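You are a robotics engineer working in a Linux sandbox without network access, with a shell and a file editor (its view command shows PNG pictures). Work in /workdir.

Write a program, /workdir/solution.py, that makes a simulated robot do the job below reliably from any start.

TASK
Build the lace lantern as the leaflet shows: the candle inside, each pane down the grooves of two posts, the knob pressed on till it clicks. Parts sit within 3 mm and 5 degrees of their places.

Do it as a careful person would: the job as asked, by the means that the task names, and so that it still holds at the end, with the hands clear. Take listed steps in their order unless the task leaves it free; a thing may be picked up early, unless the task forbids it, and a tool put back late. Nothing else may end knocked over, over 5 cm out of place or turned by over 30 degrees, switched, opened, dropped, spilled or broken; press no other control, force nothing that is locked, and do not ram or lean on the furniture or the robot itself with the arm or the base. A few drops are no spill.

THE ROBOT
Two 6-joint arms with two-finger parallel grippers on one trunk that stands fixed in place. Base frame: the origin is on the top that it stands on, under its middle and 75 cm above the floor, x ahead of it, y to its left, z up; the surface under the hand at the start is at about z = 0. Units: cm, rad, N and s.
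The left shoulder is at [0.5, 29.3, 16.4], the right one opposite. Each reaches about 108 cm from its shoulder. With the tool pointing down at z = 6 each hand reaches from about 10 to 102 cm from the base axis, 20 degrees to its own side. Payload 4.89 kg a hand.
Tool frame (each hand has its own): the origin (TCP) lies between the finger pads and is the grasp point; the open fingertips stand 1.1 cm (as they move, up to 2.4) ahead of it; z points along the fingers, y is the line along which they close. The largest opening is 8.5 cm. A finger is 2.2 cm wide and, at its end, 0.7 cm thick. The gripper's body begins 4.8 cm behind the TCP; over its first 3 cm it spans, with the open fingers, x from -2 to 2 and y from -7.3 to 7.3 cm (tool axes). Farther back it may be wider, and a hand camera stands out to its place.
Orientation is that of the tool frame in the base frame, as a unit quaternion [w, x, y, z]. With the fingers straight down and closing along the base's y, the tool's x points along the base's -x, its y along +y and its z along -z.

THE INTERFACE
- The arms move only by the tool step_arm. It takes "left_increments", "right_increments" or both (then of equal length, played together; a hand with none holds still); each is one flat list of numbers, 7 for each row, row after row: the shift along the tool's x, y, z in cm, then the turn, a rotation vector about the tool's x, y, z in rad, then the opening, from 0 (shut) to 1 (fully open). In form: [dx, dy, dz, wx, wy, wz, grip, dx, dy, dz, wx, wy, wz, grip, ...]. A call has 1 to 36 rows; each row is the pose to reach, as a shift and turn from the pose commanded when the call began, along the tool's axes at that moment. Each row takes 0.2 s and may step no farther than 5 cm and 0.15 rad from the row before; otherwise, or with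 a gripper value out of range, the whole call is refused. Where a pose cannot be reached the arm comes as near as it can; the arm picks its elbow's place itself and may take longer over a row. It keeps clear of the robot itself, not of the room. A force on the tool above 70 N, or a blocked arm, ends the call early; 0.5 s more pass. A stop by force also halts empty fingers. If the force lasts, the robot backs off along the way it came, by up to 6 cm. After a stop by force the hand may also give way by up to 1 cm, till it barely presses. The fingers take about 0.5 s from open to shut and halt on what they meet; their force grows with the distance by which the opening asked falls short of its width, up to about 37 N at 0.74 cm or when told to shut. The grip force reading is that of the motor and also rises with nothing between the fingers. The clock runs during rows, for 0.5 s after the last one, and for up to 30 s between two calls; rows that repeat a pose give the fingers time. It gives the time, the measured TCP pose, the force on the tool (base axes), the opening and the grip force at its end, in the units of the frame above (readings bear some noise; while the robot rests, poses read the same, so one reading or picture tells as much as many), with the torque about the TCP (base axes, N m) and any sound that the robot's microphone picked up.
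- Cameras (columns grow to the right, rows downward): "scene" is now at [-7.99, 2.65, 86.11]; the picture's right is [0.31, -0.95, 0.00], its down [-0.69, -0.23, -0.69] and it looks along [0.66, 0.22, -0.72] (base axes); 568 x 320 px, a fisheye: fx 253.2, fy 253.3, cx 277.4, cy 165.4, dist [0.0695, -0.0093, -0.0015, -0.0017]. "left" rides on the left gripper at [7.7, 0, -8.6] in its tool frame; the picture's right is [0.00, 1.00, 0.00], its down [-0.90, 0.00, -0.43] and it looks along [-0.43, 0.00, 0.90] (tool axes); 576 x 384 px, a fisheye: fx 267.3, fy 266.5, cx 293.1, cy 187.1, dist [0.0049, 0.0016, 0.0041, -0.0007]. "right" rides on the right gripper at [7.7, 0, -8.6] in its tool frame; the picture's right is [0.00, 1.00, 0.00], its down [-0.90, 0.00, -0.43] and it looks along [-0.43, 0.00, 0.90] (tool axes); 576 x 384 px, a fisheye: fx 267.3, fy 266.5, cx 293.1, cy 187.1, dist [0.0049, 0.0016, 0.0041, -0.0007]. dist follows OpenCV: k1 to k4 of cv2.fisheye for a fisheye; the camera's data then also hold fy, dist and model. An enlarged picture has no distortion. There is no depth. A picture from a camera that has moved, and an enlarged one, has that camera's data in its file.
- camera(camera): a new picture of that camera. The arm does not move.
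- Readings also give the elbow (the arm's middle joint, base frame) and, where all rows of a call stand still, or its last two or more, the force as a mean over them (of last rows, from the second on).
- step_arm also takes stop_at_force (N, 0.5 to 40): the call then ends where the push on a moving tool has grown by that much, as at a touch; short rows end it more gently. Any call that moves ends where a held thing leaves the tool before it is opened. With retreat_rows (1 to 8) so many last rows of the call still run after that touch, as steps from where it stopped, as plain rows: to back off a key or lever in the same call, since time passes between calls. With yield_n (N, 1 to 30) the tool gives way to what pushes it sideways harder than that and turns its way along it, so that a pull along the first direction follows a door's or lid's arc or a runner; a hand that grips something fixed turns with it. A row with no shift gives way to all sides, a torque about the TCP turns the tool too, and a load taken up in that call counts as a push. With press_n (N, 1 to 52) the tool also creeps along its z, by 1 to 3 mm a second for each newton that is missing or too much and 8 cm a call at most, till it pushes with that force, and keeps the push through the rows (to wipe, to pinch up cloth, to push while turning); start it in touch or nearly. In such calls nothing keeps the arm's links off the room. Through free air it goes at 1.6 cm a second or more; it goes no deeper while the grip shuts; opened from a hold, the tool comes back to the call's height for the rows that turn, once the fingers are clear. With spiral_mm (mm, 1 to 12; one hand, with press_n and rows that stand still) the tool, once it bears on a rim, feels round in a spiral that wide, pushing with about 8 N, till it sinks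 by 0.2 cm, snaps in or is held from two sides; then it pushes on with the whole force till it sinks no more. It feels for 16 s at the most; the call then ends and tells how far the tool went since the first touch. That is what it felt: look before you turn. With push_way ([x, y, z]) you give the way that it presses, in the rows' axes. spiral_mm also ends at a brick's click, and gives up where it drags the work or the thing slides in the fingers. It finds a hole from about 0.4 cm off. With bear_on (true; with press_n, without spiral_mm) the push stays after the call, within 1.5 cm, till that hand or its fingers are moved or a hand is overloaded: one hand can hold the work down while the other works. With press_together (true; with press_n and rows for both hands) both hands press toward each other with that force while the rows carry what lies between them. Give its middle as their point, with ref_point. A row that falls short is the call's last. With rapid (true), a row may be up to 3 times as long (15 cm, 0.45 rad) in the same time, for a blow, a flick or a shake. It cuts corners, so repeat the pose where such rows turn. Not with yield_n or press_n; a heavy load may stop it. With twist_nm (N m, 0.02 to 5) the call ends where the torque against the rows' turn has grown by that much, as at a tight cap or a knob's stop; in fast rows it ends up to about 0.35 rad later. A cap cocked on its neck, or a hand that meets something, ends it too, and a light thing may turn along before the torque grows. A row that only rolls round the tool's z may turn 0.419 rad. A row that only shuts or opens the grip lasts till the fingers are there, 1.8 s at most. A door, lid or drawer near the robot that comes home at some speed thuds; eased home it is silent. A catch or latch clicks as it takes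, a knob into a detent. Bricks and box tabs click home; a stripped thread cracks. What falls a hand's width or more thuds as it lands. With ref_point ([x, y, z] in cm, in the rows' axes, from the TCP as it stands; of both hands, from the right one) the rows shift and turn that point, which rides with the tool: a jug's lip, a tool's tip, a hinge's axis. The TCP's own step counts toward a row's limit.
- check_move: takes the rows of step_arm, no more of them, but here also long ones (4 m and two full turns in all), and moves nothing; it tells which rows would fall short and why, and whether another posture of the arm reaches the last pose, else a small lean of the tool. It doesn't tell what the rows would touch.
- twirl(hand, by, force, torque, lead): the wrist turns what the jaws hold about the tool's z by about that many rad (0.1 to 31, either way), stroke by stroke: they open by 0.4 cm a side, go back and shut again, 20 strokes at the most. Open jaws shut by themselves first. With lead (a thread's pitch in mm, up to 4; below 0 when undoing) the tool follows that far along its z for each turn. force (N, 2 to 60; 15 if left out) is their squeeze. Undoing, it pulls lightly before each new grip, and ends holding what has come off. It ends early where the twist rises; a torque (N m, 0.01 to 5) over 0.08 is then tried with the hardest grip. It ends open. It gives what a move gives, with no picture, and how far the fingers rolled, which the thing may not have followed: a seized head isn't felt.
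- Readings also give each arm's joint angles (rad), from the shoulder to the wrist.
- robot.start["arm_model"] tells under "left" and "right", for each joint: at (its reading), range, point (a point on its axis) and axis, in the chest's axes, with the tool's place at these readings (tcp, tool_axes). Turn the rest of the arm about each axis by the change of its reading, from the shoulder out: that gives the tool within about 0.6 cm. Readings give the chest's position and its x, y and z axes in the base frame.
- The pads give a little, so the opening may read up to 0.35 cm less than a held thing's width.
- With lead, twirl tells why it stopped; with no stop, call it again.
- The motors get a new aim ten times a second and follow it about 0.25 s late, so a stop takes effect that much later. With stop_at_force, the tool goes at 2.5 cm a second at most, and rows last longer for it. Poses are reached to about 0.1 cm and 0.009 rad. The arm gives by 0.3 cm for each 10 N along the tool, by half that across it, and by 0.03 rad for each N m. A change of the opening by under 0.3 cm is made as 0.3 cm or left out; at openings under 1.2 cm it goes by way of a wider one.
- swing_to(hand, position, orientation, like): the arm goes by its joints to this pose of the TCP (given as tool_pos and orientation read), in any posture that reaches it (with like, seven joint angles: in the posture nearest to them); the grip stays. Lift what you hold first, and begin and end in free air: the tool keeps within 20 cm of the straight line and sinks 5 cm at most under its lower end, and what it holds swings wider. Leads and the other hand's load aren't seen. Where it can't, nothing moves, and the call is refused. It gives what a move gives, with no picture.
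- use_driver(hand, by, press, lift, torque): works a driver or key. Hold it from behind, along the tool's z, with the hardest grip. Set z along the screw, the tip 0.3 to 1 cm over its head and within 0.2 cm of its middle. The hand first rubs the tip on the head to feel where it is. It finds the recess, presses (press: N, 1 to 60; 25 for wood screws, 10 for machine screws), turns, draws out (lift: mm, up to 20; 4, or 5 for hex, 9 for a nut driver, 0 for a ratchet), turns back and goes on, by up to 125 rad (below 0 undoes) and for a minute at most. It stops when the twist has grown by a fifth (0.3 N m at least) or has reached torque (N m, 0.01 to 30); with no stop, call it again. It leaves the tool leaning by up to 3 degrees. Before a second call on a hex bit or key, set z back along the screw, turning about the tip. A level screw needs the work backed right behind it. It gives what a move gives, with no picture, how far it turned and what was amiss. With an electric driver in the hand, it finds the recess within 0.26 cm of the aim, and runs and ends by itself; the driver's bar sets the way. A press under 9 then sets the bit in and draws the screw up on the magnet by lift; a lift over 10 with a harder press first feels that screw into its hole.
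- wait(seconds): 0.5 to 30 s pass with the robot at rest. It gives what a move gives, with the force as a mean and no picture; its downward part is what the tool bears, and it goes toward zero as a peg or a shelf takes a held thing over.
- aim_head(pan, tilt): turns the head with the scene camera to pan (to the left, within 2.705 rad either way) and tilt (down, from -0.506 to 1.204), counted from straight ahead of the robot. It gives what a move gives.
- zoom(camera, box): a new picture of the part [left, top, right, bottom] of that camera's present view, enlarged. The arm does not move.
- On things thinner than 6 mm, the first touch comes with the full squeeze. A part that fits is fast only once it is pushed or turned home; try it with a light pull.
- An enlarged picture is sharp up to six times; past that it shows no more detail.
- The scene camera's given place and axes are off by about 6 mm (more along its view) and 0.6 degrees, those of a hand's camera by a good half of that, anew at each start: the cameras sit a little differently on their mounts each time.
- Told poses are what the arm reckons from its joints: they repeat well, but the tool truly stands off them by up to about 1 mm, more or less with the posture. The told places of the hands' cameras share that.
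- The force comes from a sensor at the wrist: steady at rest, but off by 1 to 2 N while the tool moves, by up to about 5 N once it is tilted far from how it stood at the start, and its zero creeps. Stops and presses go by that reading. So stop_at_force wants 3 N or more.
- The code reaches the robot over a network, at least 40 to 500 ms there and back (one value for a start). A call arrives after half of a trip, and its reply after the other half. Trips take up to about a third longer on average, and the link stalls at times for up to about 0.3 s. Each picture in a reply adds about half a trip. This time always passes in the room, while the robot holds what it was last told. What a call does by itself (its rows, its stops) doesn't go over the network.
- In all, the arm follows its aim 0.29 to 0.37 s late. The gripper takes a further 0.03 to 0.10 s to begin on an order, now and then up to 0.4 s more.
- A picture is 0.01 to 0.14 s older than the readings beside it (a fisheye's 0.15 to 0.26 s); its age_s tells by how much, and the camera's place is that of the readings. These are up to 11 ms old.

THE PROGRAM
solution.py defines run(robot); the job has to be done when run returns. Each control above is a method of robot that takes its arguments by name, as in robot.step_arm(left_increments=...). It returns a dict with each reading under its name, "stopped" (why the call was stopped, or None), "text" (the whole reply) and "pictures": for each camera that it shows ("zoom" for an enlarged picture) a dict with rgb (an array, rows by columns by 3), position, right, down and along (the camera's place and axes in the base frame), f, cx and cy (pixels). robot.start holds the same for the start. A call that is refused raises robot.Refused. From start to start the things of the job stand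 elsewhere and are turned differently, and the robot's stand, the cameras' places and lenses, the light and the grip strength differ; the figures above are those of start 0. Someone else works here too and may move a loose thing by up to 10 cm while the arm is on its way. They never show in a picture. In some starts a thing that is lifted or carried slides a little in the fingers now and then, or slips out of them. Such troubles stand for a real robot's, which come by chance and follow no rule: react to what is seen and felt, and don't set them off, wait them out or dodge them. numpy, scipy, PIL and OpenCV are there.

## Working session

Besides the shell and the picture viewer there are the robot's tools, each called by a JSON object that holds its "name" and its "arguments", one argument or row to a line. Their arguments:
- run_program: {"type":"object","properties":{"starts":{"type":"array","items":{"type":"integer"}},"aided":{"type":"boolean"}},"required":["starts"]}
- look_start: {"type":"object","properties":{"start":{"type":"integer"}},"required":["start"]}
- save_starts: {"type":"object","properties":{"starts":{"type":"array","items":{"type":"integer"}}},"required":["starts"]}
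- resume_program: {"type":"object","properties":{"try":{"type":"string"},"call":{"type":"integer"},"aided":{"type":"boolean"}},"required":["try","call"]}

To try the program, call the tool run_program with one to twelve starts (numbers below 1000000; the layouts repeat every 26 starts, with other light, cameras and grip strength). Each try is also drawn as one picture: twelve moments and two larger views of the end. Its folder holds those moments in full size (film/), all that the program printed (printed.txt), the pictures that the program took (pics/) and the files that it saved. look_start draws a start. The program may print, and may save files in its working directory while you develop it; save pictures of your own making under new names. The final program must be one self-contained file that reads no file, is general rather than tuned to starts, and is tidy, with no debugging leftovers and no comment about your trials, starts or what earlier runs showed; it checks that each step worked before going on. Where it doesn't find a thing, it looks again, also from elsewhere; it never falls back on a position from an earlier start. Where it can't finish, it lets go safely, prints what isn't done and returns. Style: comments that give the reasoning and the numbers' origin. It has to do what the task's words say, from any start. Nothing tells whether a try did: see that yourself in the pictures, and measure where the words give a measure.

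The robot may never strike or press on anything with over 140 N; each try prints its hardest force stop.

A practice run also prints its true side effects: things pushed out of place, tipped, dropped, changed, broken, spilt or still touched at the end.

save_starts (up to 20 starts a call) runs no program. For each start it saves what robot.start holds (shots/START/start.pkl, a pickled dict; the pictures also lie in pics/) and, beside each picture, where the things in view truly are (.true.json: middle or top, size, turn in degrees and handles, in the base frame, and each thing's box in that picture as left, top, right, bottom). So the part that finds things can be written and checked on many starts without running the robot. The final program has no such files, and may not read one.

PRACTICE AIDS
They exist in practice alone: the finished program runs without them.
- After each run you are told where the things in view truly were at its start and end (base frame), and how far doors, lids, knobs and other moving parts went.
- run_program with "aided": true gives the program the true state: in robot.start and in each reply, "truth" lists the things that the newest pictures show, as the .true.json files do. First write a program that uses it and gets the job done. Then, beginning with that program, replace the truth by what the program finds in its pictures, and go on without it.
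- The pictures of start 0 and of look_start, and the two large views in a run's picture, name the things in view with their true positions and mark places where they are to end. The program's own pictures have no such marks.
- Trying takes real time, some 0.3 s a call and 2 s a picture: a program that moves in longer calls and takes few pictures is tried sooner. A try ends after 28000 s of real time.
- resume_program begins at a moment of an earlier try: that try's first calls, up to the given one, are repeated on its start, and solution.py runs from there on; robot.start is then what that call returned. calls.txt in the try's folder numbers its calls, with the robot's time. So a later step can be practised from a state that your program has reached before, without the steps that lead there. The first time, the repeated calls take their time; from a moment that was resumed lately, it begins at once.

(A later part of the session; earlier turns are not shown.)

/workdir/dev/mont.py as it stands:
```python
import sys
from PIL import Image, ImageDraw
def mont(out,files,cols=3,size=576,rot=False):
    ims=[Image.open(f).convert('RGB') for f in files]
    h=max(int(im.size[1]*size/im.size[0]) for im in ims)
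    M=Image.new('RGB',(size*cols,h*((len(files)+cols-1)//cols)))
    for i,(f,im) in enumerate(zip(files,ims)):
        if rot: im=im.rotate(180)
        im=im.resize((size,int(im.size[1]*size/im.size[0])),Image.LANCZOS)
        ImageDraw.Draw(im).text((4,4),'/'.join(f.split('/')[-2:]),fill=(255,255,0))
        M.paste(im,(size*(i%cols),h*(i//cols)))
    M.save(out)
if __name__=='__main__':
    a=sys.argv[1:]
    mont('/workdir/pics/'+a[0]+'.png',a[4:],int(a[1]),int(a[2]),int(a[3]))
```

{"name": "run_program", "arguments": {
  "starts": [130,131,132,133,134,135,136,137,138,139,140,141]
}}

```text
start 130: the program ran to its end; ended at 459 s after 320 calls; force stops 0; side effects: none; picture: runs/037_start130/film.png
truly, at the start (base frame, cm): lantern base middle [30.0, -4.9, 1.1], turned -59.0 degrees; candle cup middle [21.5, 34.7, 0.9], turned -117.0 degrees; flameless candle middle [12.3, 28.4, 3.2], turned 175.0 degrees; corner post middle [11.4, 8.7, 8.0], turned -55.0 degrees; lace pane middle [27.3, -31.8, 6.6], turned -54.0 degrees; corner post middle [16.3, 12.2, 8.0], turned 35.0 degrees; lace pane middle [30.9, -29.2, 6.6], turned -54.0 degrees; corner post middle [14.8, 3.8, 8.0], turned -55.0 degrees; lace pane middle [34.6, -26.5, 6.6], turned -54.0 degrees; corner post middle [19.7, 7.2, 8.0], turned -145.0 degrees; lace pane middle [38.2, -23.9, 6.6], turned -54.0 degrees; top frame middle [38.2, 16.6, 0.6], turned -79.0 degrees; lantern roof middle [49.1, -40.3, 3.5], turned -32.0 degrees; roof knob middle [20.9, -14.7, 1.6], turned -156.0 degrees; leaflet middle [58.4, 5.2, 13.3], turned -80.0 degrees; pane rack middle [32.8, -27.8, 1.5], turned -54.0 degrees
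truly, at the end (base frame, cm): lantern base middle [30.0, -4.9, 1.1], turned -59.0 degrees; candle cup middle [30.0, -4.9, 2.5], turned -146.0 degrees; flameless candle middle [30.0, -5.0, 5.6], turned 146.0 degrees; corner post middle [37.1, -6.7, 8.0], turned 121.0 degrees; lace pane middle [32.6, -9.3, 8.2], turned 31.0 degrees; corner post middle [28.2, -12.0, 8.0], turned 31.0 degrees; lace pane middle [27.3, -0.5, 8.2], turned 31.0 degrees; corner post middle [22.8, -3.2, 8.0], turned -59.0 degrees; lace pane middle [25.5, -7.6, 8.2], turned -59.0 degrees; corner post middle [31.7, 2.2, 8.0], turned -149.0 degrees; lace pane middle [34.4, -2.2, 8.2], turned -59.0 degrees; top frame middle [30.0, -4.9, 14.8], turned -59.0 degrees; lantern roof middle [30.1, -4.9, 18.1], turned 31.0 degrees; roof knob middle [30.1, -4.9, 22.2], turned -155.0 degrees; leaflet middle [58.4, 5.2, 13.3], turned -80.0 degrees; post board middle [15.5, 8.0, 1.1], turned -55.0 degrees
The lantern is built, and the knob has clicked.
END real 409 cpu 46 pics 90

start 131: the program ran to its end; ended at 549 s after 319 calls; force stops 0; side effects: none; picture: runs/037_start131/film.png
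truly, at the start (base frame, cm): lantern base middle [30.5, -4.2, 1.1], turned -79.0 degrees; candle cup middle [13.4, 29.4, 0.9], turned -164.0 degrees; flameless candle middle [7.1, 22.5, 3.2], turned 37.0 degrees; corner post middle [14.0, 12.2, 8.0], turned -97.0 degrees; lace pane middle [26.4, -23.7, 6.6], turned -81.0 degrees; corner post middle [20.0, 11.5, 8.0], turned -7.0 degrees; lace pane middle [30.8, -23.0, 6.6], turned -81.0 degrees; corner post middle [13.3, 6.2, 8.0], turned -97.0 degrees; lace pane middle [35.3, -22.3, 6.6], turned -81.0 degrees; corner post middle [19.2, 5.5, 8.0], turned 173.0 degrees; lace pane middle [39.7, -21.6, 6.6], turned -81.0 degrees; top frame middle [37.9, 21.9, 0.6], turned -63.0 degrees; lantern roof middle [43.7, -36.6, 3.5], turned -149.0 degrees; roof knob middle [15.1, -26.6, 1.6], turned -10.0 degrees; leaflet middle [60.2, -1.3, 13.3], turned -80.0 degrees; pane rack middle [33.0, -22.6, 1.5], turned -81.0 degrees
truly, at the end (base frame, cm): lantern base middle [30.5, -4.2, 1.1], turned -79.0 degrees; candle cup middle [30.5, -4.3, 2.5], turned 118.0 degrees; flameless candle middle [30.5, -4.2, 5.6], turned -11.0 degrees; corner post middle [36.6, -8.3, 8.0], turned 101.0 degrees; lace pane middle [31.5, -9.4, 8.2], turned 11.0 degrees; corner post middle [26.4, -10.3, 8.0], turned 11.0 degrees; lace pane middle [29.5, 0.9, 8.2], turned 11.0 degrees; corner post middle [24.4, -0.1, 8.0], turned -79.0 degrees; lace pane middle [25.4, -5.2, 8.2], turned -79.0 degrees; corner post middle [34.6, 1.9, 8.0], turned -169.0 degrees; lace pane middle [35.6, -3.2, 8.2], turned -79.0 degrees; top frame middle [30.5, -4.3, 14.8], turned -79.0 degrees; lantern roof middle [30.5, -4.3, 18.1], turned -79.0 degrees;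 roof knob middle [30.5, -4.3, 22.2], turned 0.0 degrees; pane rack middle [33.2, -22.6, 1.5], turned -81.0 degrees; leaflet middle [60.2, -1.3, 13.3], turned -80.0 degrees
The lantern is built, and the knob has clicked.
END real 414 cpu 46 pics 89

start 132: the program ran to its end; ended at 555 s after 321 calls; force stops 0; side effects: none; picture: runs/037_start132/film.png
truly, at the start (base frame, cm): lantern base middle [30.5, -11.3, 1.1], turned -79.0 degrees; candle cup middle [24.2, 26.6, 0.9], turned 2.0 degrees; flameless candle middle [12.9, 27.2, 3.2], turned 18.0 degrees; corner post middle [16.6, 12.0, 8.0], turned -107.0 degrees; lace pane middle [26.5, -30.1, 6.6], turned -79.0 degrees; corner post middle [22.3, 10.3, 8.0], turned -17.0 degrees; lace pane middle [30.9, -29.3, 6.6], turned -79.0 degrees; corner post middle [14.8, 6.3, 8.0], turned -107.0 degrees; lace pane middle [35.3, -28.4, 6.6], turned -79.0 degrees; corner post middle [20.6, 4.5, 8.0], turned 163.0 degrees; lace pane middle [39.7, -27.6, 6.6], turned -79.0 degrees; top frame middle [39.4, 11.0, 0.6], turned -77.0 degrees; lantern roof middle [32.4, -54.4, 3.5], turned -127.0 degrees; roof knob middle [7.9, -17.0, 1.6], turned -172.0 degrees; leaflet middle [62.2, -13.8, 13.3], turned -75.0 degrees; pane rack middle [33.1, -28.9, 1.5], turned -79.0 degrees
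truly, at the end (base frame, cm): lantern base middle [30.5, -11.3, 1.1], turned -79.0 degrees; candle cup middle [30.5, -11.3, 2.5], turned -17.0 degrees; flameless candle middle [30.4, -11.4, 5.6], turned -31.0 degrees; corner post middle [26.4, -17.4, 8.0], turned 11.0 degrees; lace pane middle [31.5, -16.4, 8.2], turned -169.0 degrees; corner post middle [24.4, -7.2, 8.0], turned -79.0 degrees; lace pane middle [29.5, -6.2, 8.2], turned 11.0 degrees; corner post middle [34.6, -5.2, 8.0], turned -168.0 degrees; lace pane middle [25.5, -12.3, 8.2], turned -79.0 degrees; corner post middle [36.6, -15.4, 8.0], turned 101.0 degrees; lace pane middle [35.6, -10.4, 8.2], turned -79.0 degrees; top frame middle [30.5, -11.3, 14.8], turned -79.0 degrees; lantern roof middle [30.6, -11.3, 18.1], turned -79.0 degrees; roof knob middle [30.6, -11.3, 22.2], turned 169.0 degrees; pane rack middle [33.1, -28.9, 1.5], turned -79.0 degrees; leaflet middle [62.2, -13.8, 13.3], turned -75.0 degrees
The lantern is built, and the knob has clicked.
END real 439 cpu 46 pics 89

start 133: the program ran to its end; ended at 519 s after 328 calls; force stops 0; side effects: none; picture: runs/037_start133/film.png
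truly, at the start (base frame, cm): lantern base middle [7.7, -15.7, 1.1], turned 48.0 degrees; candle cup middle [0.8, 23.6, 0.9], turned -62.0 degrees; flameless candle middle [21.6, -3.6, 3.2], turned -98.0 degrees; corner post middle [13.4, 14.6, 8.0], turned -77.0 degrees; lace pane middle [22.7, -29.8, 6.6], turned -70.0 degrees; corner post middle [19.2, 15.9, 8.0], turned 13.0 degrees; lace pane middle [26.9, -28.3, 6.6], turned -70.0 degrees; corner post middle [14.7, 8.7, 8.0], turned -77.0 degrees; lace pane middle [31.2, -26.7, 6.6], turned -70.0 degrees; corner post middle [20.6, 10.1, 8.0], turned -167.0 degrees; lace pane middle [35.4, -25.1, 6.6], turned -70.0 degrees; top frame middle [30.7, 17.3, 0.6], turned -85.0 degrees; lantern roof middle [35.7, -47.0, 3.5], turned 88.0 degrees; roof knob middle [38.6, -18.6, 1.6], turned -121.0 degrees; leaflet middle [54.1, 3.3, 13.3], turned -78.0 degrees; pane rack middle [29.1, -27.5, 1.5], turned -70.0 degrees
truly, at the end (base frame, cm): lantern base middle [7.7, -15.7, 1.1], turned 48.0 degrees; candle cup middle [7.6, -15.7, 2.5], turned -44.0 degrees; flameless candle middle [7.7, -15.7, 5.6], turned -110.0 degrees; corner post middle [0.3, -16.1, 8.0], turned -43.0 degrees; lace pane middle [3.8, -12.1, 8.2], turned -132.0 degrees; corner post middle [8.0, -23.1, 8.0], turned 47.0 degrees; corner post middle [7.3, -8.3, 8.0], turned -132.0 degrees; corner post middle [15.0, -15.4, 8.0], turned 138.0 degrees; top frame middle [7.7, -15.7, 14.8], turned -132.0 degrees; lantern roof middle [7.7, -15.7, 18.1], turned 48.0 degrees; roof knob middle [7.7, -15.7, 22.2], turned -134.0 degrees
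The lantern is built, and the knob has clicked.
END real 426 cpu 43 pics 94

start 134: the program ran to its end; ended at 477 s after 329 calls; force stops 0; side effects: none; picture: runs/037_start134/film.png
truly, at the start (base frame, cm): lantern base middle [32.4, -2.4, 1.1], turned -59.0 degrees; candle cup middle [13.1, 30.1, 0.9], turned -93.0 degrees; flameless candle middle [28.6, 16.3, 3.2], turned -16.0 degrees; corner post middle [9.9, 11.2, 8.0], turned -73.0 degrees; lace pane middle [24.5, -19.1, 6.6], turned -110.0 degrees; corner post middle [15.6, 13.0, 8.0], turned 17.0 degrees; lace pane middle [28.7, -20.6, 6.6], turned -110.0 degrees; corner post middle [11.7, 5.5, 8.0], turned -73.0 degrees; lace pane middle [33.0, -22.1, 6.6], turned -110.0 degrees; corner post middle [17.4, 7.3, 8.0], turned -163.0 degrees; lace pane middle [37.2, -23.6, 6.6], turned -110.0 degrees; top frame middle [42.9, 24.2, 0.6], turned -36.0 degrees; lantern roof middle [53.6, -39.0, 3.5], turned -158.0 degrees; roof knob middle [23.8, -32.4, 1.6], turned -117.0 degrees; leaflet middle [58.4, -7.2, 13.3], turned -65.0 degrees
truly, at the end (base frame, cm): lantern base middle [32.4, -2.4, 1.1], turned -59.0 degrees; candle cup middle [32.4, -2.4, 2.5], turned -93.0 degrees; flameless candle middle [32.5, -2.4, 5.6], turned -46.0 degrees; corner post middle [39.5, -4.2, 8.0], turned 121.0 degrees; lace pane middle [36.8, 0.3, 8.2], turned -59.0 degrees; corner post middle [30.6, -9.5, 8.0], turned 31.0 degrees; lace pane middle [27.9, -5.0, 8.2], turned -59.0 degrees; corner post middle [25.3, -0.6, 8.0], turned -59.0 degrees; lace pane middle [35.1, -6.9, 8.2], turned -149.0 degrees; corner post middle [34.2, 4.7, 8.0], turned -150.0 degrees; lace pane middle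 [29.8, 2.0, 8.2], turned -149.0 degrees; top frame middle [32.5, -2.4, 14.8], turned -59.0 degrees; lantern roof middle [32.5, -2.3, 18.1], turned -149.0 degrees; roof knob middle [32.5, -2.3, 22.2], turned -86.0 degrees; leaflet middle [58.4, -7.2, 13.3], turned -65.0 degrees; pane rack middle [30.9, -21.4, 1.5], turned -110.0 degrees
The lantern is built, and the knob has clicked.
END real 402 cpu 46 pics 91

start 135: the program ran to its end; ended at 560 s after 320 calls; force stops 0; side effects: none; picture: runs/037_start135/film.png
truly, at the start (base frame, cm): lantern base middle [34.1, -14.8, 1.1], turned -79.0 degrees; candle cup middle [11.5, 19.9, 0.9], turned 119.0 degrees; flameless candle middle [13.9, -7.1, 3.2], turned 17.0 degrees; corner post middle [22.3, 5.6, 8.0], turned -76.0 degrees; lace pane middle [32.6, -40.1, 6.6], turned -66.0 degrees; corner post middle [28.1, 7.0, 8.0], turned 14.0 degrees; lace pane middle [36.7, -38.2, 6.6], turned -66.0 degrees; corner post middle [23.7, -0.2, 8.0], turned -76.0 degrees; lace pane middle [40.8, -36.4, 6.6], turned -66.0 degrees; corner post middle [29.6, 1.2, 8.0], turned -166.0 degrees; lace pane middle [44.9, -34.5, 6.6], turned -66.0 degrees; top frame middle [41.7, 6.0, 0.6], turned -79.0 degrees; lantern roof middle [55.2, -49.9, 3.5], turned 58.0 degrees; roof knob middle [38.5, -52.0, 1.6], turned -124.0 degrees; leaflet middle [62.0, -9.5, 13.3], turned -77.0 degrees; pane rack middle [38.8, -37.3, 1.5], turned -66.0 degrees
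truly, at the end (base frame, cm): lantern base middle [34.1, -14.8, 1.1], turned -79.0 degrees; corner post middle [40.2, -18.9, 8.0], turned 101.0 degrees; lace pane middle [28.9, -15.7, 8.2], turned -79.0 degrees; corner post middle [30.0, -20.9, 8.0], turned 11.0 degrees; lace pane middle [39.1, -13.8, 8.2], turned -79.0 degrees; corner post middle [28.0, -10.7, 8.0], turned -79.0 degrees; lace pane middle [35.1, -19.9, 8.2], turned 11.0 degrees; corner post middle [38.2, -8.7, 8.0], turned -169.0 degrees; lace pane middle [33.1, -9.7, 8.2], turned 11.0 degrees; top frame middle [34.1, -14.8, 14.8], turned -79.0 degrees; lantern roof middle [34.1, -14.8, 18.1], turned 101.0 degrees; roof knob middle [34.1, -14.8, 22.2], turned -53.0 degrees; leaflet middle [62.0, -9.5, 13.3], turned -77.0 degrees; post board middle [25.9, 3.5, 1.1], turned -76.0 degrees; pane rack middle [38.8, -37.3, 1.5], turned -66.0 degrees
The lantern is built, and the knob has clicked.
END real 427 cpu 45 pics 92

start 136: the program ran to its end; ended at 740 s after 438 calls; force stops 0; side effects: none; picture: runs/037_start136/film.png
truly, at the start (base frame, cm): lantern base middle [17.1, -19.0, 1.1], turned -3.0 degrees; candle cup middle [9.3, 3.8, 0.9], turned 158.0 degrees; flameless candle middle [45.8, 26.7, 3.2], turned 77.0 degrees; corner post middle [23.4, 4.3, 8.0], turned -67.0 degrees; lace pane middle [31.5, -34.3, 6.6], turned -46.0 degrees; corner post middle [28.9, 6.7, 8.0], turned 23.0 degrees; lace pane middle [34.7, -31.1, 6.6], turned -46.0 degrees; corner post middle [25.7, -1.2, 8.0], turned -67.0 degrees; lace pane middle [38.0, -28.0, 6.6], turned -46.0 degrees; corner post middle [31.3, 1.2, 8.0], turned -157.0 degrees; lace pane middle [41.2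, -24.9, 6.6], turned -46.0 degrees; top frame middle [39.5, 9.6, 0.6], turned -75.0 degrees; lantern roof middle [30.1, -59.0, 3.5], turned -42.0 degrees; roof knob middle [33.9, -46.0, 1.6], turned 24.0 degrees; leaflet middle [61.5, -9.4, 13.3], turned -87.0 degrees; post board middle [27.3, 2.7, 1.1], turned -67.0 degrees
truly, at the end (base frame, cm): lantern base middle [17.1, -19.0, 1.1], turned -3.0 degrees; candle cup middle [17.1, -19.1, 2.5], turned 4.0 degrees; flameless candle middle [17.1, -19.2, 5.6], turned 14.0 degrees; corner post middle [22.1, -24.5, 8.0], turned 88.0 degrees; lace pane middle [17.4, -13.9, 8.2], turned -3.0 degrees; corner post middle [11.7, -24.0, 8.0], turned -3.0 degrees; lace pane middle [16.8, -24.2, 8.2], turned -3.0 degrees; corner post middle [12.1, -13.6, 8.0], turned -92.0 degrees; lace pane middle [22.3, -19.3, 8.2], turned -92.0 degrees; corner post middle [22.6, -14.1, 8.0], turned 177.0 degrees; lace pane middle [11.9, -18.8, 8.2], turned -92.0 degrees; top frame middle [17.1, -19.1, 14.8], turned -93.0 degrees; lantern roof middle [17.2, -19.1, 18.1], turned 88.0 degrees; roof knob middle [17.2, -19.1, 22.2], turned 22.0 degrees; pane rack middle [36.3, -29.6, 1.5], turned -46.0 degrees; post board middle [27.4, 2.5, 1.1], turned -67.0 degrees
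Trying again: the pane left the fingers.
Trying again: the pane left the fingers.
Trying again: nothing bears the frame where it should stand.
Trying again: nothing bears the frame where it should stand.
Trying again: nothing bears the frame where it should stand.
The lantern is built, and the knob has clicked.
END real 573 cpu 69 pics 117

start 137: the program ran to its end; ended at 524 s after 359 calls; force stops 0; side effects: none; picture: runs/037_start137/film.png
truly, at the start (base frame, cm): lantern base middle [30.5, -4.2, 1.1], turned -79.0 degrees; candle cup middle [16.8, 29.5, 0.9], turned 104.0 degrees; flameless candle middle [13.3, -10.3, 3.2], turned 18.0 degrees; corner post middle [18.9, 16.1, 8.0], turned -59.0 degrees; lace pane middle [27.7, -25.4, 6.6], turned -76.0 degrees; corner post middle [24.1, 19.2, 8.0], turned 31.0 degrees; lace pane middle [32.1, -24.3, 6.6], turned -76.0 degrees; corner post middle [22.0, 11.0, 8.0], turned -59.0 degrees; lace pane middle [36.5, -23.2, 6.6], turned -76.0 degrees; corner post middle [27.2, 14.1, 8.0], turned -149.0 degrees; lace pane middle [40.8, -22.1, 6.6], turned -76.0 degrees; top frame middle [36.5, 30.2, 0.6], turned -110.0 degrees; lantern roof middle [39.3, -44.1, 3.5], turned -144.0 degrees; roof knob middle [8.9, -22.4, 1.6], turned -167.0 degrees; leaflet middle [59.9, 0.8, 13.3], turned -74.0 degrees; pane rack middle [34.3, -23.8, 1.5], turned -76.0 degrees
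truly, at the end (base frame, cm): lantern base middle [30.5, -4.2, 1.1], turned -79.0 degrees; candle cup middle [30.6, -4.2, 2.5], turned 114.0 degrees; flameless candle middle [30.6, -4.1, 5.6], turned -1.0 degrees; corner post middle [36.6, -8.4, 8.0], turned 101.0 degrees; lace pane middle [31.5, -9.3, 8.2], turned -169.0 degrees; corner post middle [26.4, -10.4, 8.0], turned 11.0 degrees; lace pane middle [29.5, 0.9, 8.2], turned 11.0 degrees; corner post middle [24.4, -0.1, 8.0], turned -79.0 degrees; lace pane middle [25.5, -5.3, 8.2], turned -79.0 degrees; corner post middle [34.6, 1.9, 8.0], turned -169.0 degrees; lace pane middle [35.6, -3.3, 8.2], turned -79.0 degrees; top frame middle [30.5, -4.2, 14.8], turned -169.0 degrees; lantern roof middle [30.6, -4.3, 18.1], turned -79.0 degrees; roof knob middle [30.6, -4.3, 22.2], turned -126.0 degrees; leaflet middle [59.9, 0.8, 13.3], turned -74.0 degrees; pane rack middle [34.3, -23.8, 1.5], turned -76.0 degrees
Trying again: the cup isn't where it was.
The lantern is built, and the knob has clicked.
END real 424 cpu 49 pics 108

start 138: the program ran to its end; ended at 508 s after 332 calls; force stops 0; side effects: none; picture: runs/037_start138/film.png
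truly, at the start (base frame, cm): lantern base middle [19.6, -19.0, 1.1], turned 117.0 degrees; candle cup middle [26.4, 21.0, 0.9], turned 163.0 degrees; flameless candle middle [12.2, 9.7, 3.2], turned 70.0 degrees; corner post middle [25.0, 3.5, 8.0], turned -77.0 degrees; lace pane middle [29.2, -31.5, 6.6], turned -89.0 degrees; corner post middle [30.8, 4.8, 8.0], turned 13.0 degrees; lace pane middle [33.7, -31.4, 6.6], turned -89.0 degrees; corner post middle [26.3, -2.4, 8.0], turned -77.0 degrees; lace pane middle [38.2, -31.3, 6.6], turned -89.0 degrees; corner post middle [32.1, -1.1, 8.0], turned -167.0 degrees; lace pane middle [42.7, -31.3, 6.6], turned -89.0 degrees; top frame middle [41.7, 6.0, 0.6], turned -79.0 degrees; lantern roof middle [42.5, -52.4, 3.5], turned -82.0 degrees; roof knob middle [27.6, -41.9, 1.6], turned -76.0 degrees; post board middle [28.6, 1.2, 1.1], turned -77.0 degrees; leaflet middle [62.7, -13.5, 13.3], turned -84.0 degrees
truly, at the end (base frame, cm): lantern base middle [19.6, -19.0, 1.1], turned 117.0 degrees; candle cup middle [19.5, -19.1, 2.5], turned 130.0 degrees; flameless candle middle [19.5, -19.1, 5.6], turned 67.0 degrees; corner post middle [26.6, -21.3, 8.0], turned 117.0 degrees; lace pane middle [24.1, -16.7, 8.2], turned -63.0 degrees; corner post middle [17.3, -26.0, 8.0], turned 27.0 degrees; lace pane middle [14.9, -21.5, 8.2], turned -63.0 degrees; corner post middle [12.6, -16.8, 8.0], turned -62.0 degrees; lace pane middle [17.3, -14.4, 8.2], turned -153.0 degrees; corner post middle [21.8, -12.0, 8.0], turned -152.0 degrees; lace pane middle [21.9, -23.6, 8.2], turned -153.0 degrees; top frame middle [19.6, -19.1, 14.8], turned -153.0 degrees; lantern roof middle [19.6, -19.0, 18.1], turned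 -153.0 degrees; roof knob middle [19.6, -19.0, 22.2], turned -79.0 degrees; pane rack middle [35.9, -31.4, 1.5], turned -89.0 degrees; post board middle [28.6, 1.2, 1.1], turned -78.0 degrees
The lantern is built, and the knob has clicked.
END real 431 cpu 44 pics 98

start 139: the program ran to its end; ended at 571 s after 348 calls; force stops 0; side effects: none; picture: runs/037_start139/film.png
truly, at the start (base frame, cm): lantern base middle [30.5, -11.3, 1.1], turned -79.0 degrees; candle cup middle [25.9, 33.9, 0.9], turned -158.0 degrees; flameless candle middle [7.9, 27.5, 3.2], turned -157.0 degrees; corner post middle [15.1, 9.2, 8.0], turned -81.0 degrees; lace pane middle [24.0, -37.5, 6.6], turned -57.0 degrees; corner post middle [21.0, 10.1, 8.0], turned 9.0 degrees; lace pane middle [27.8, -35.1, 6.6], turned -57.0 degrees; corner post middle [16.0, 3.3, 8.0], turned -81.0 degrees; lace pane middle [31.5, -32.6, 6.6], turned -57.0 degrees; corner post middle [21.9, 4.2, 8.0], turned -171.0 degrees; lace pane middle [35.3, -30.2, 6.6], turned -57.0 degrees; top frame middle [39.4, 21.7, 0.6], turned 31.0 degrees; lantern roof middle [43.6, -42.5, 3.5], turned 70.0 degrees; roof knob middle [19.7, -48.0, 1.6], turned -13.0 degrees; leaflet middle [53.5, -8.8, 13.3], turned -88.0 degrees; pane rack middle [29.6, -33.9, 1.5], turned -57.0 degrees
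truly, at the end (base frame, cm): lantern base middle [30.5, -11.3, 1.1], turned -79.0 degrees; candle cup middle [30.5, -11.3, 2.5], turned -176.0 degrees; flameless candle middle [30.6, -11.4, 5.6], turned -146.0 degrees; corner post middle [34.6, -5.2, 8.0], turned -168.0 degrees; lace pane middle [25.5, -12.3, 8.2], turned 101.0 degrees; corner post middle [26.4, -17.4, 8.0], turned 11.0 degrees; lace pane middle [35.7, -10.3, 8.2], turned -79.0 degrees; corner post middle [24.4, -7.2, 8.0], turned -79.0 degrees; lace pane middle [31.5, -16.4, 8.2], turned 11.0 degrees; corner post middle [36.6, -15.4, 8.0], turned 101.0 degrees; lace pane middle [29.5, -6.2, 8.2], turned 11.0 degrees; top frame middle [30.6, -11.2, 14.8], turned 11.0 degrees; lantern roof middle [30.5, -11.3, 18.1], turned 101.0 degrees; roof knob middle [30.5, -11.3, 22.2], turned 58.0 degrees; leaflet middle [53.5, -8.8, 13.3], turned -88.0 degrees; post board middle [18.5, 6.7, 1.1], turned -81.0 degrees
The lantern is built, and the knob has clicked.
END real 459 cpu 48 pics 94

start 140: the program ran to its end; ended at 571 s after 327 calls; force stops 0; side effects: none; picture: runs/037_start140/film.png
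truly, at the start (base frame, cm): lantern base middle [30.5, -4.2, 1.1], turned -79.0 degrees; candle cup middle [19.0, 28.9, 0.9], turned -175.0 degrees; flameless candle middle [41.5, 34.0, 3.2], turned 111.0 degrees; corner post middle [12.2, 13.3, 8.0], turned -46.0 degrees; lace pane middle [17.1, -24.5, 6.6], turned -60.0 degrees; corner post middle [16.5, 17.5, 8.0], turned 44.0 degrees; lace pane middle [21.0, -22.3, 6.6], turned -60.0 degrees; corner post middle [16.4, 9.0, 8.0], turned -46.0 degrees; lace pane middle [24.9, -20.0, 6.6], turned -60.0 degrees; corner post middle [20.7, 13.2, 8.0], turned -136.0 degrees; lace pane middle [28.8, -17.7, 6.6], turned -60.0 degrees; top frame middle [38.2, 16.6, 0.6], turned -79.0 degrees; lantern roof middle [37.3, -42.4, 3.5], turned 120.0 degrees; roof knob middle [43.5, -22.1, 1.6], turned 140.0 degrees; leaflet middle [59.0, 4.8, 13.3], turned -84.0 degrees; pane rack middle [22.8, -21.3, 1.5], turned -60.0 degrees
truly, at the end (base frame, cm): lantern base middle [30.5, -4.2, 1.1], turned -79.0 degrees; candle cup middle [30.5, -4.1, 2.5], turned 166.0 degrees; flameless candle middle [30.4, -4.1, 5.6], turned 92.0 degrees; corner post middle [36.6, -8.3, 8.0], turned 101.0 degrees; lace pane middle [31.6, -9.3, 8.2], turned 11.0 degrees; corner post middle [26.4, -10.3, 8.0], turned 10.0 degrees; lace pane middle [29.6, 1.0, 8.2], turned 11.0 degrees; corner post middle [24.4, -0.1, 8.0], turned -79.0 degrees; lace pane middle [25.5, -5.2, 8.2], turned -79.0 degrees; corner post middle [34.6, 1.9, 8.0], turned -169.0 degrees; lace pane middle [35.6, -3.2, 8.2], turned -79.0 degrees; top frame middle [30.6, -4.2, 14.8], turned -79.0 degrees; lantern roof middle [30.6, -4.1, 18.1], turned -169.0 degrees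; roof knob middle [30.6, -4.1, 22.2], turned -180.0 degrees; pane rack middle [22.8, -21.3, 1.5], turned -60.0 degrees; leaflet middle [59.0, 4.8, 13.3], turned -84.0 degrees
The lantern is built, and the knob has clicked.
END real 450 cpu 47 pics 91

start 141: the program ran to its end; ended at 455 s after 323 calls; force stops 0; side effects: none; picture: runs/037_start141/film.png
truly, at the start (base frame, cm): lantern base middle [27.0, -7.8, 1.1], turned -79.0 degrees; candle cup middle [17.9, 34.8, 0.9], turned -159.0 degrees; flameless candle middle [43.3, 29.6, 3.2], turned -10.0 degrees; corner post middle [14.8, 16.6, 8.0], turned -90.0 degrees; lace pane middle [14.8, -24.7, 6.6], turned -102.0 degrees; corner post middle [20.8, 16.6, 8.0], turned 0.0 degrees; lace pane middle [19.2, -25.7, 6.6], turned -102.0 degrees; corner post middle [14.8, 10.6, 8.0], turned -90.0 degrees; lace pane middle [23.6, -26.7, 6.6], turned -102.0 degrees; corner post middle [20.8, 10.6, 8.0], turned 180.0 degrees; lace pane middle [28.0, -27.7, 6.6], turned -102.0 degrees; top frame middle [34.6, 13.1, 0.6], turned -79.0 degrees; lantern roof middle [38.7, -34.5, 3.5], turned -138.0 degrees; roof knob middle [25.6, -38.7, 1.6], turned 76.0 degrees; leaflet middle [57.1, -1.6, 13.3], turned -77.0 degrees; pane rack middle [21.2, -26.1, 1.5], turned -102.0 degrees
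truly, at the end (base frame, cm): lantern base middle [27.0, -7.8, 1.1], turned -79.0 degrees; candle cup middle [27.1, -7.8, 2.5], turned -176.0 degrees; flameless candle middle [27.0, -7.8, 5.6], turned -29.0 degrees; corner post middle [33.1, -11.9, 8.0], turned 101.0 degrees; lace pane middle [28.0, -12.9, 8.2], turned -169.0 degrees; corner post middle [22.9, -13.9, 8.0], turned 12.0 degrees; lace pane middle [26.1, -2.7, 8.2], turned -169.0 degrees; corner post middle [20.9, -3.7, 8.0], turned -80.0 degrees; lace pane middle [21.8, -8.8, 8.2], turned -79.0 degrees; corner post middle [31.1, -1.7, 8.0], turned -169.0 degrees; lace pane middle [32.1, -6.8, 8.2], turned -79.0 degrees; top frame middle [27.0, -7.8, 14.8], turned -79.0 degrees; lantern roof middle [27.1, -7.9, 18.1], turned -79.0 degrees; roof knob middle [27.1, -7.9, 22.2], turned 87.0 degrees; leaflet middle [57.1, -1.6, 13.3], turned -77.0 degrees; pane rack middle [21.3, -26.2, 1.5], turned -102.0 degrees
The lantern is built, and the knob has clicked.
END real 405 cpu 46 pics 91
```

```bash
cd /workdir/runs/037_start136; grep -n "Trying\|slipped" log.txt; awk '/fetch frame/{f=1} f' log.txt | cut -c1-170 | head -75
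```

```text
144: 331.4 c203    slipped, width 0.0
145: 331.4 c203 Trying again: the pane left the fingers.
188: 450.9 c271    slipped, width 0.0
189: 450.9 c271 Trying again: the pane left the fingers.
228: 576.6 c342 Trying again: nothing bears the frame where it should stand.
235: 594.2 c351 Trying again: nothing bears the frame where it should stand.
242: 615.6 c362 Trying again: nothing bears the frame where it should stand.
 544.9 c323 fetch frame left [44.66 10.97 2.48 yaw 105.3 tilt 0.0]
 550.6 c326   anding#117 p93 framex1 fit 0.80 col 0.94 d [-0.11  0.02  0.04] [ 0.  0. -0.] -> [39.54 9.59 0.04 yaw 15.3 tilt 0.0]
 553.0 c329   anding#118 p94 framex1 fit 0.74 col 0.92 d [-0.01 -0.02  0.06] [ 0.  0. -1.] -> [39.54 9.57 0.06 yaw 15.2 tilt 0.0]
 559.8 c333 deliver frame left to base width 2.72 [22.32 -19.26 16.68 yaw 87.6 tilt 0.0]
 565.0 c336   e_held#119 p95 framex1 fit 0.41 col 0.92 d [0.01 0.11 1.76] [-0.  1.  3.] -> [17.27 -19.01 17.74 yaw -2.6 tilt 0.1]
 565.0 c336   low_up#120 p95 basex11 fit 0.57 col 0.30 d [0.04 0.05 0.  ] [0. 0. 0.] -> [17.08 -18.99 0.00 yaw 87.6 tilt 0.0]
 568.6 c339   e_held#121 p96 framex1 fit 0.38 col 0.92 d [ 0.02  0.05 -0.04] [-1.  2. -2.] -> [17.12 -18.95 16.50 yaw -2.5 tilt 0.1]
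 568.6 c339   low_up#122 p96 basex11 fit 0.51 col 0.40 d [-0.01 -0.01  0.  ] [ 0.  0. -1.] -> [17.09 -19.00 0.00 yaw 87.5 tilt 0.0]
 576.6 c342 Trying again: nothing bears the frame where it should stand.
 576.6 c342 STATE frame
 576.6 c342 deliver frame left to base width 2.6 [16.86 -24.05 18.41 yaw -2.4 tilt 0.2]
 582.0 c345   e_held#123 p97 framex1 fit 0.33 col 0.92 d [-0.01 -0.    0.06] [-3. -3. -0.] -> [17.03 -18.98 19.41 yaw -92.1 tilt 0.4]
 582.0 c345   low_up#124 p97 basex11 fit 0.54 col 0.11 d [ 0.05 -0.11  0.  ] [0. 0. 1.] -> [17.20 -18.96 0.00 yaw 87.6 tilt 0.0]
 586.2 c348   e_held#125 p98 framex1 fit 0.35 col 0.92 d [ 0.   -0.02  0.  ] [1. 1. 2.] -> [17.18 -18.91 16.39 yaw -92.5 tilt 0.2]
 586.2 c348   low_up#126 p98 basex11 fit 0.52 col 0.14 d [-0.03 -0.03  0.  ] [ 0.  0. -1.] -> [17.23 -18.99 0.00 yaw 87.5 tilt 0.0]
 594.2 c351 Trying again: nothing bears the frame where it should stand.
 594.2 c351 STATE frame
 594.2 c351 deliver frame left to base width 2.6 [17.45 -13.92 18.46 yaw 177.7 tilt 0.2]
 603.2 c356   e_held#127 p99 framex1 fit 0.38 col 0.92 d [-0.01  0.07 -0.01] [-2. -1. -1.] -> [17.25 -18.92 19.45 yaw 87.5 tilt 0.3]
 603.2 c356   low_up#128 p99 basex11 fit 0.60 col 0.35 d [-0.13  0.05  0.  ] [ 0.  0. -0.] -> [17.17 -19.11 0.00 yaw 87.5 tilt 0.0]
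 607.6 c359   e_held#129 p100 framex1 fit 0.36 col 0.92 d [-0.    0.   -0.01] [-0. -1. -1.] -> [17.17 -19.13 16.42 yaw 87.5 tilt 0.2]
 607.6 c359   low_up#130 p100 basex11 fit 0.53 col 0.26 d [0.03 0.02 0.  ] [0. 0. 1.] -> [17.15 -19.08 0.00 yaw 87.6 tilt 0.0]
 615.6 c362 Trying again: nothing bears the frame where it should stand.
 615.6 c362 STATE frame
 615.6 c362 deliver frame left to None width 2.6 [41.20 31.73 4.23 yaw 147.6 tilt 0.3]
 624.8 c365   e_held#131 p101 framex1 fit 0.44 col 0.92 d [-0.01 -0.04 -1.06] [ 2. -0. -2.] -> [38.37 27.55 5.60 yaw 58.0 tilt 0.2]
 629.3 c368   e_held#132 p102 framex1 fit 0.48 col 0.92 d [ 0.01  0.   -0.03] [ 0.  1. -0.] -> [38.35 27.49 1.54 yaw 57.4 tilt 0.2]
 633.5 c370    touched frame proud 0.10 aside (0, 0) force [-0.2 -0.8  1. ]
 636.5 c373   low_up#133 p103 framex1 fit 0.75 col 0.92 d [-0.16 -0.14  0.04] [ 1.  1. -2.] -> [38.34 27.36 0.04 yaw 57.4 tilt 0.1]
 636.5 c373    confirm frame fit 0.75 True col 0.92
 636.5 c373 STATE frame
 636.5 c373 fetch frame left [41.29 31.89 2.48 yaw 147.5 tilt 0.0]
 638.9 c376   anding#134 p104 framex1 fit 0.80 col 0.93 d [-0.25  0.12  0.03] [ 0.  0. -2.] -> [38.27 27.35 0.03 yaw 57.4 tilt 0.0]
 641.4 c379   anding#135 p105 framex1 fit 0.78 col 0.92 d [-0.03 -0.02  0.03] [ 0.  0. -3.] -> [38.27 27.32 0.03 yaw 57.2 tilt 0.0]
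 648.4 c383 deliver frame left to base width 2.6 [22.35 -19.30 16.68 yaw 87.6 tilt 0.0]
 654.4 c386   e_held#136 p106 framex1 fit 0.68 col 0.92 d [-0.01 -0.07 -0.04] [ 2.  2. -0.] -> [17.07 -19.21 19.28 yaw -2.4 tilt 0.4]
 654.4 c386   low_up#137 p106 basex11 fit 0.60 col 0.42 d [0.05 0.1  0.  ] [ 0.  0. -1.] -> [17.06 -19.03 0.00 yaw 87.5 tilt 0.0]
 658.5 c389   e_held#138 p107 framex1 fit 0.71 col 0.92 d [0. 0. 0.] [-1. -1. -0.] -> [17.11 -19.11 16.28 yaw -2.4 tilt 0.4]
 658.5 c389   low_up#139 p107 basex11 fit 0.57 col 0.42 d [-0.01 -0.    0.  ] [ 0.  0. -1.] -> [17.06 -19.04 0.00 yaw 87.4 tilt 0.0]
 663.7 c391    touched frame proud 0.05 aside (0, 0) force [-1.1 -0.9  1.1]
 666.7 c394   low_up#140 p108 basex12 fit 0.51 col 0.30 d [-0.01 -0.09  0.  ] [0. 0. 2.] -> [17.15 -19.06 0.00 yaw 87.5 tilt 0.0]
 666.7 c394   low_up#141 p108 framex1 fit 0.77 col 0.92 d [ 0.01 -0.09  0.02] [ 3.  1. -0.] -> [17.16 -19.14 14.22 yaw -2.5 tilt 0.2]
 666.7 c394    confirm frame fit 0.77 True col 0.92
 666.7 c394 STATE roof
 666.7 c394 fetch roof left [16.00 20.00 6.60 yaw 123.0 tilt 0.0]
 671.1 c397   anding#142 p109 roofx1 fit 0.79 col 0.95 d [ 0.01  0.06 -0.01] [0. 0. 4.] -> [15.98 19.94 -0.01 yaw 168.2 tilt 0.0]
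 673.5 c400   anding#143 p110 roofx1 fit 0.80 col 0.95 d [-0.05  0.04  0.01] [0. 0. 0.] -> [16.02 19.90 0.01 yaw 168.2 tilt 0.0]
 681.4 c404 deliver roof left to base width 2.55 [17.15 -19.06 21.10 yaw 132.5 tilt 0.0]
 686.0 c407   e_held#144 p111 roofx1 fit 0.78 col 0.93 d [ 0.07 -0.03 -0.  ] [5. 3. 1.] -> [20.42 -22.71 19.58 yaw 177.3 tilt 0.6]
 686.0 c407   low_up#145 p111 basex12 fit 0.64 col 0.00 d [-0.06 -0.01  0.  ] [ 0.  0. -0.] -> [17.15 -19.11 0.00 yaw 87.5 tilt 0.0]
 691.6 c410   e_held#146 p112 roofx1 fit 0.79 col 0.82 d [-0.01  0.02  0.  ] [-0.  0. -2.] -> [17.20 -19.12 16.52 yaw 177.6 tilt 0.3]
 696.5 c412    touched roof proud 0.11 aside (0, 0) force [-0.2 -1.6  1.3]
 700.0 c415   low_up#147 p113 basex13 fit 0.61 col 0.49 d [-0.01  0.02  0.  ] [0. 0. 0.] -> [17.14 -19.12 0.00 yaw 87.6 tilt 0.0]
 700.0 c415   low_up#148 p113 roofx1 fit 0.76 col 0.88 d [ 0.02 -0.01  0.09] [1. 3. 1.] -> [17.14 -19.13 14.59 yaw 177.6 tilt 0.2]
 700.0 c415    confirm roof fit 0.76 True col 0.88
 700.0 c415 STATE knob
 700.0 c415 fetch knob left [34.11 -45.51 2.96 yaw -120.0 tilt 14.3]
 705.4 c418   anding#149 p114 knobx1 fit 0.63 col 0.83 d [ 0.07 -0.22 -0.05] [0. 0. 0.] -> [34.05 -45.94 -0.05 yaw 0.0 tilt 0.0]
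 707.7 c421   anding#150 p115 knobx1 fit 0.52 col 0.83 d [-0.07  0.01  0.03] [0. 0. 0.] -> [33.98 -45.93 0.03 yaw 0.0 tilt 0.0]
 715.1 c425 deliver knob left to base width 2.77 [17.27 -18.92 23.46 yaw -122.4 tilt 14.3]
 719.1 c428   e_held#151 p116 knobx1 fit 0.53 col 0.75 d [ 0.05 -0.01 -0.05] [-0.  1. -0.] -> [17.17 -19.15 25.54 yaw -2.4 tilt 0.3]
 719.1 c428   low_up#152 p116 basex13 fit 0.67 col 0.70 d [-0.01 -0.12  0.  ] [0. 0. 0.] -> [17.26 -19.13 0.00 yaw 87.6 tilt 0.0]
 723.6 c431   e_held#153 p117 knobx1 fit 0.54 col 0.75 d [ 0.04 -0.   -0.05] [ 0. -0.  0.] -> [17.31 -19.14 22.52 yaw -2.4 tilt 0.3]
 723.6 c431   low_up#154 p117 basex13 fit 0.68 col 0.75 d [-0.01 -0.    0.  ] [ 0.  0. -0.] -> [17.26 -19.14 0.00 yaw 87.6 tilt 0.0]
 728.6 c433    touched knob proud 0.33 aside (0, 0) force [-1.5 -0.8  0.2]
 733.7 c434   EXTRA {'heard': 'snap'}
 740.1 c438 The lantern is built, and the knob has clicked.
 740.1 c438 END real 573 cpu 69 pics 117
```

```bash
cd /workdir/dev; cat L.sh; ./L.sh 037_start136 2 700 119 121 131 136
```

```text
#!/bin/bash
# L.sh run cols size n n n
d=$(ls -d /workdir/runs/$1*); c=$2; s=$3; shift 3
python3 /workdir/dev/mont.py m1 $c $s 0 $(for n in "$@"; do printf "$d/L%03d.jpg " $n; done)
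```

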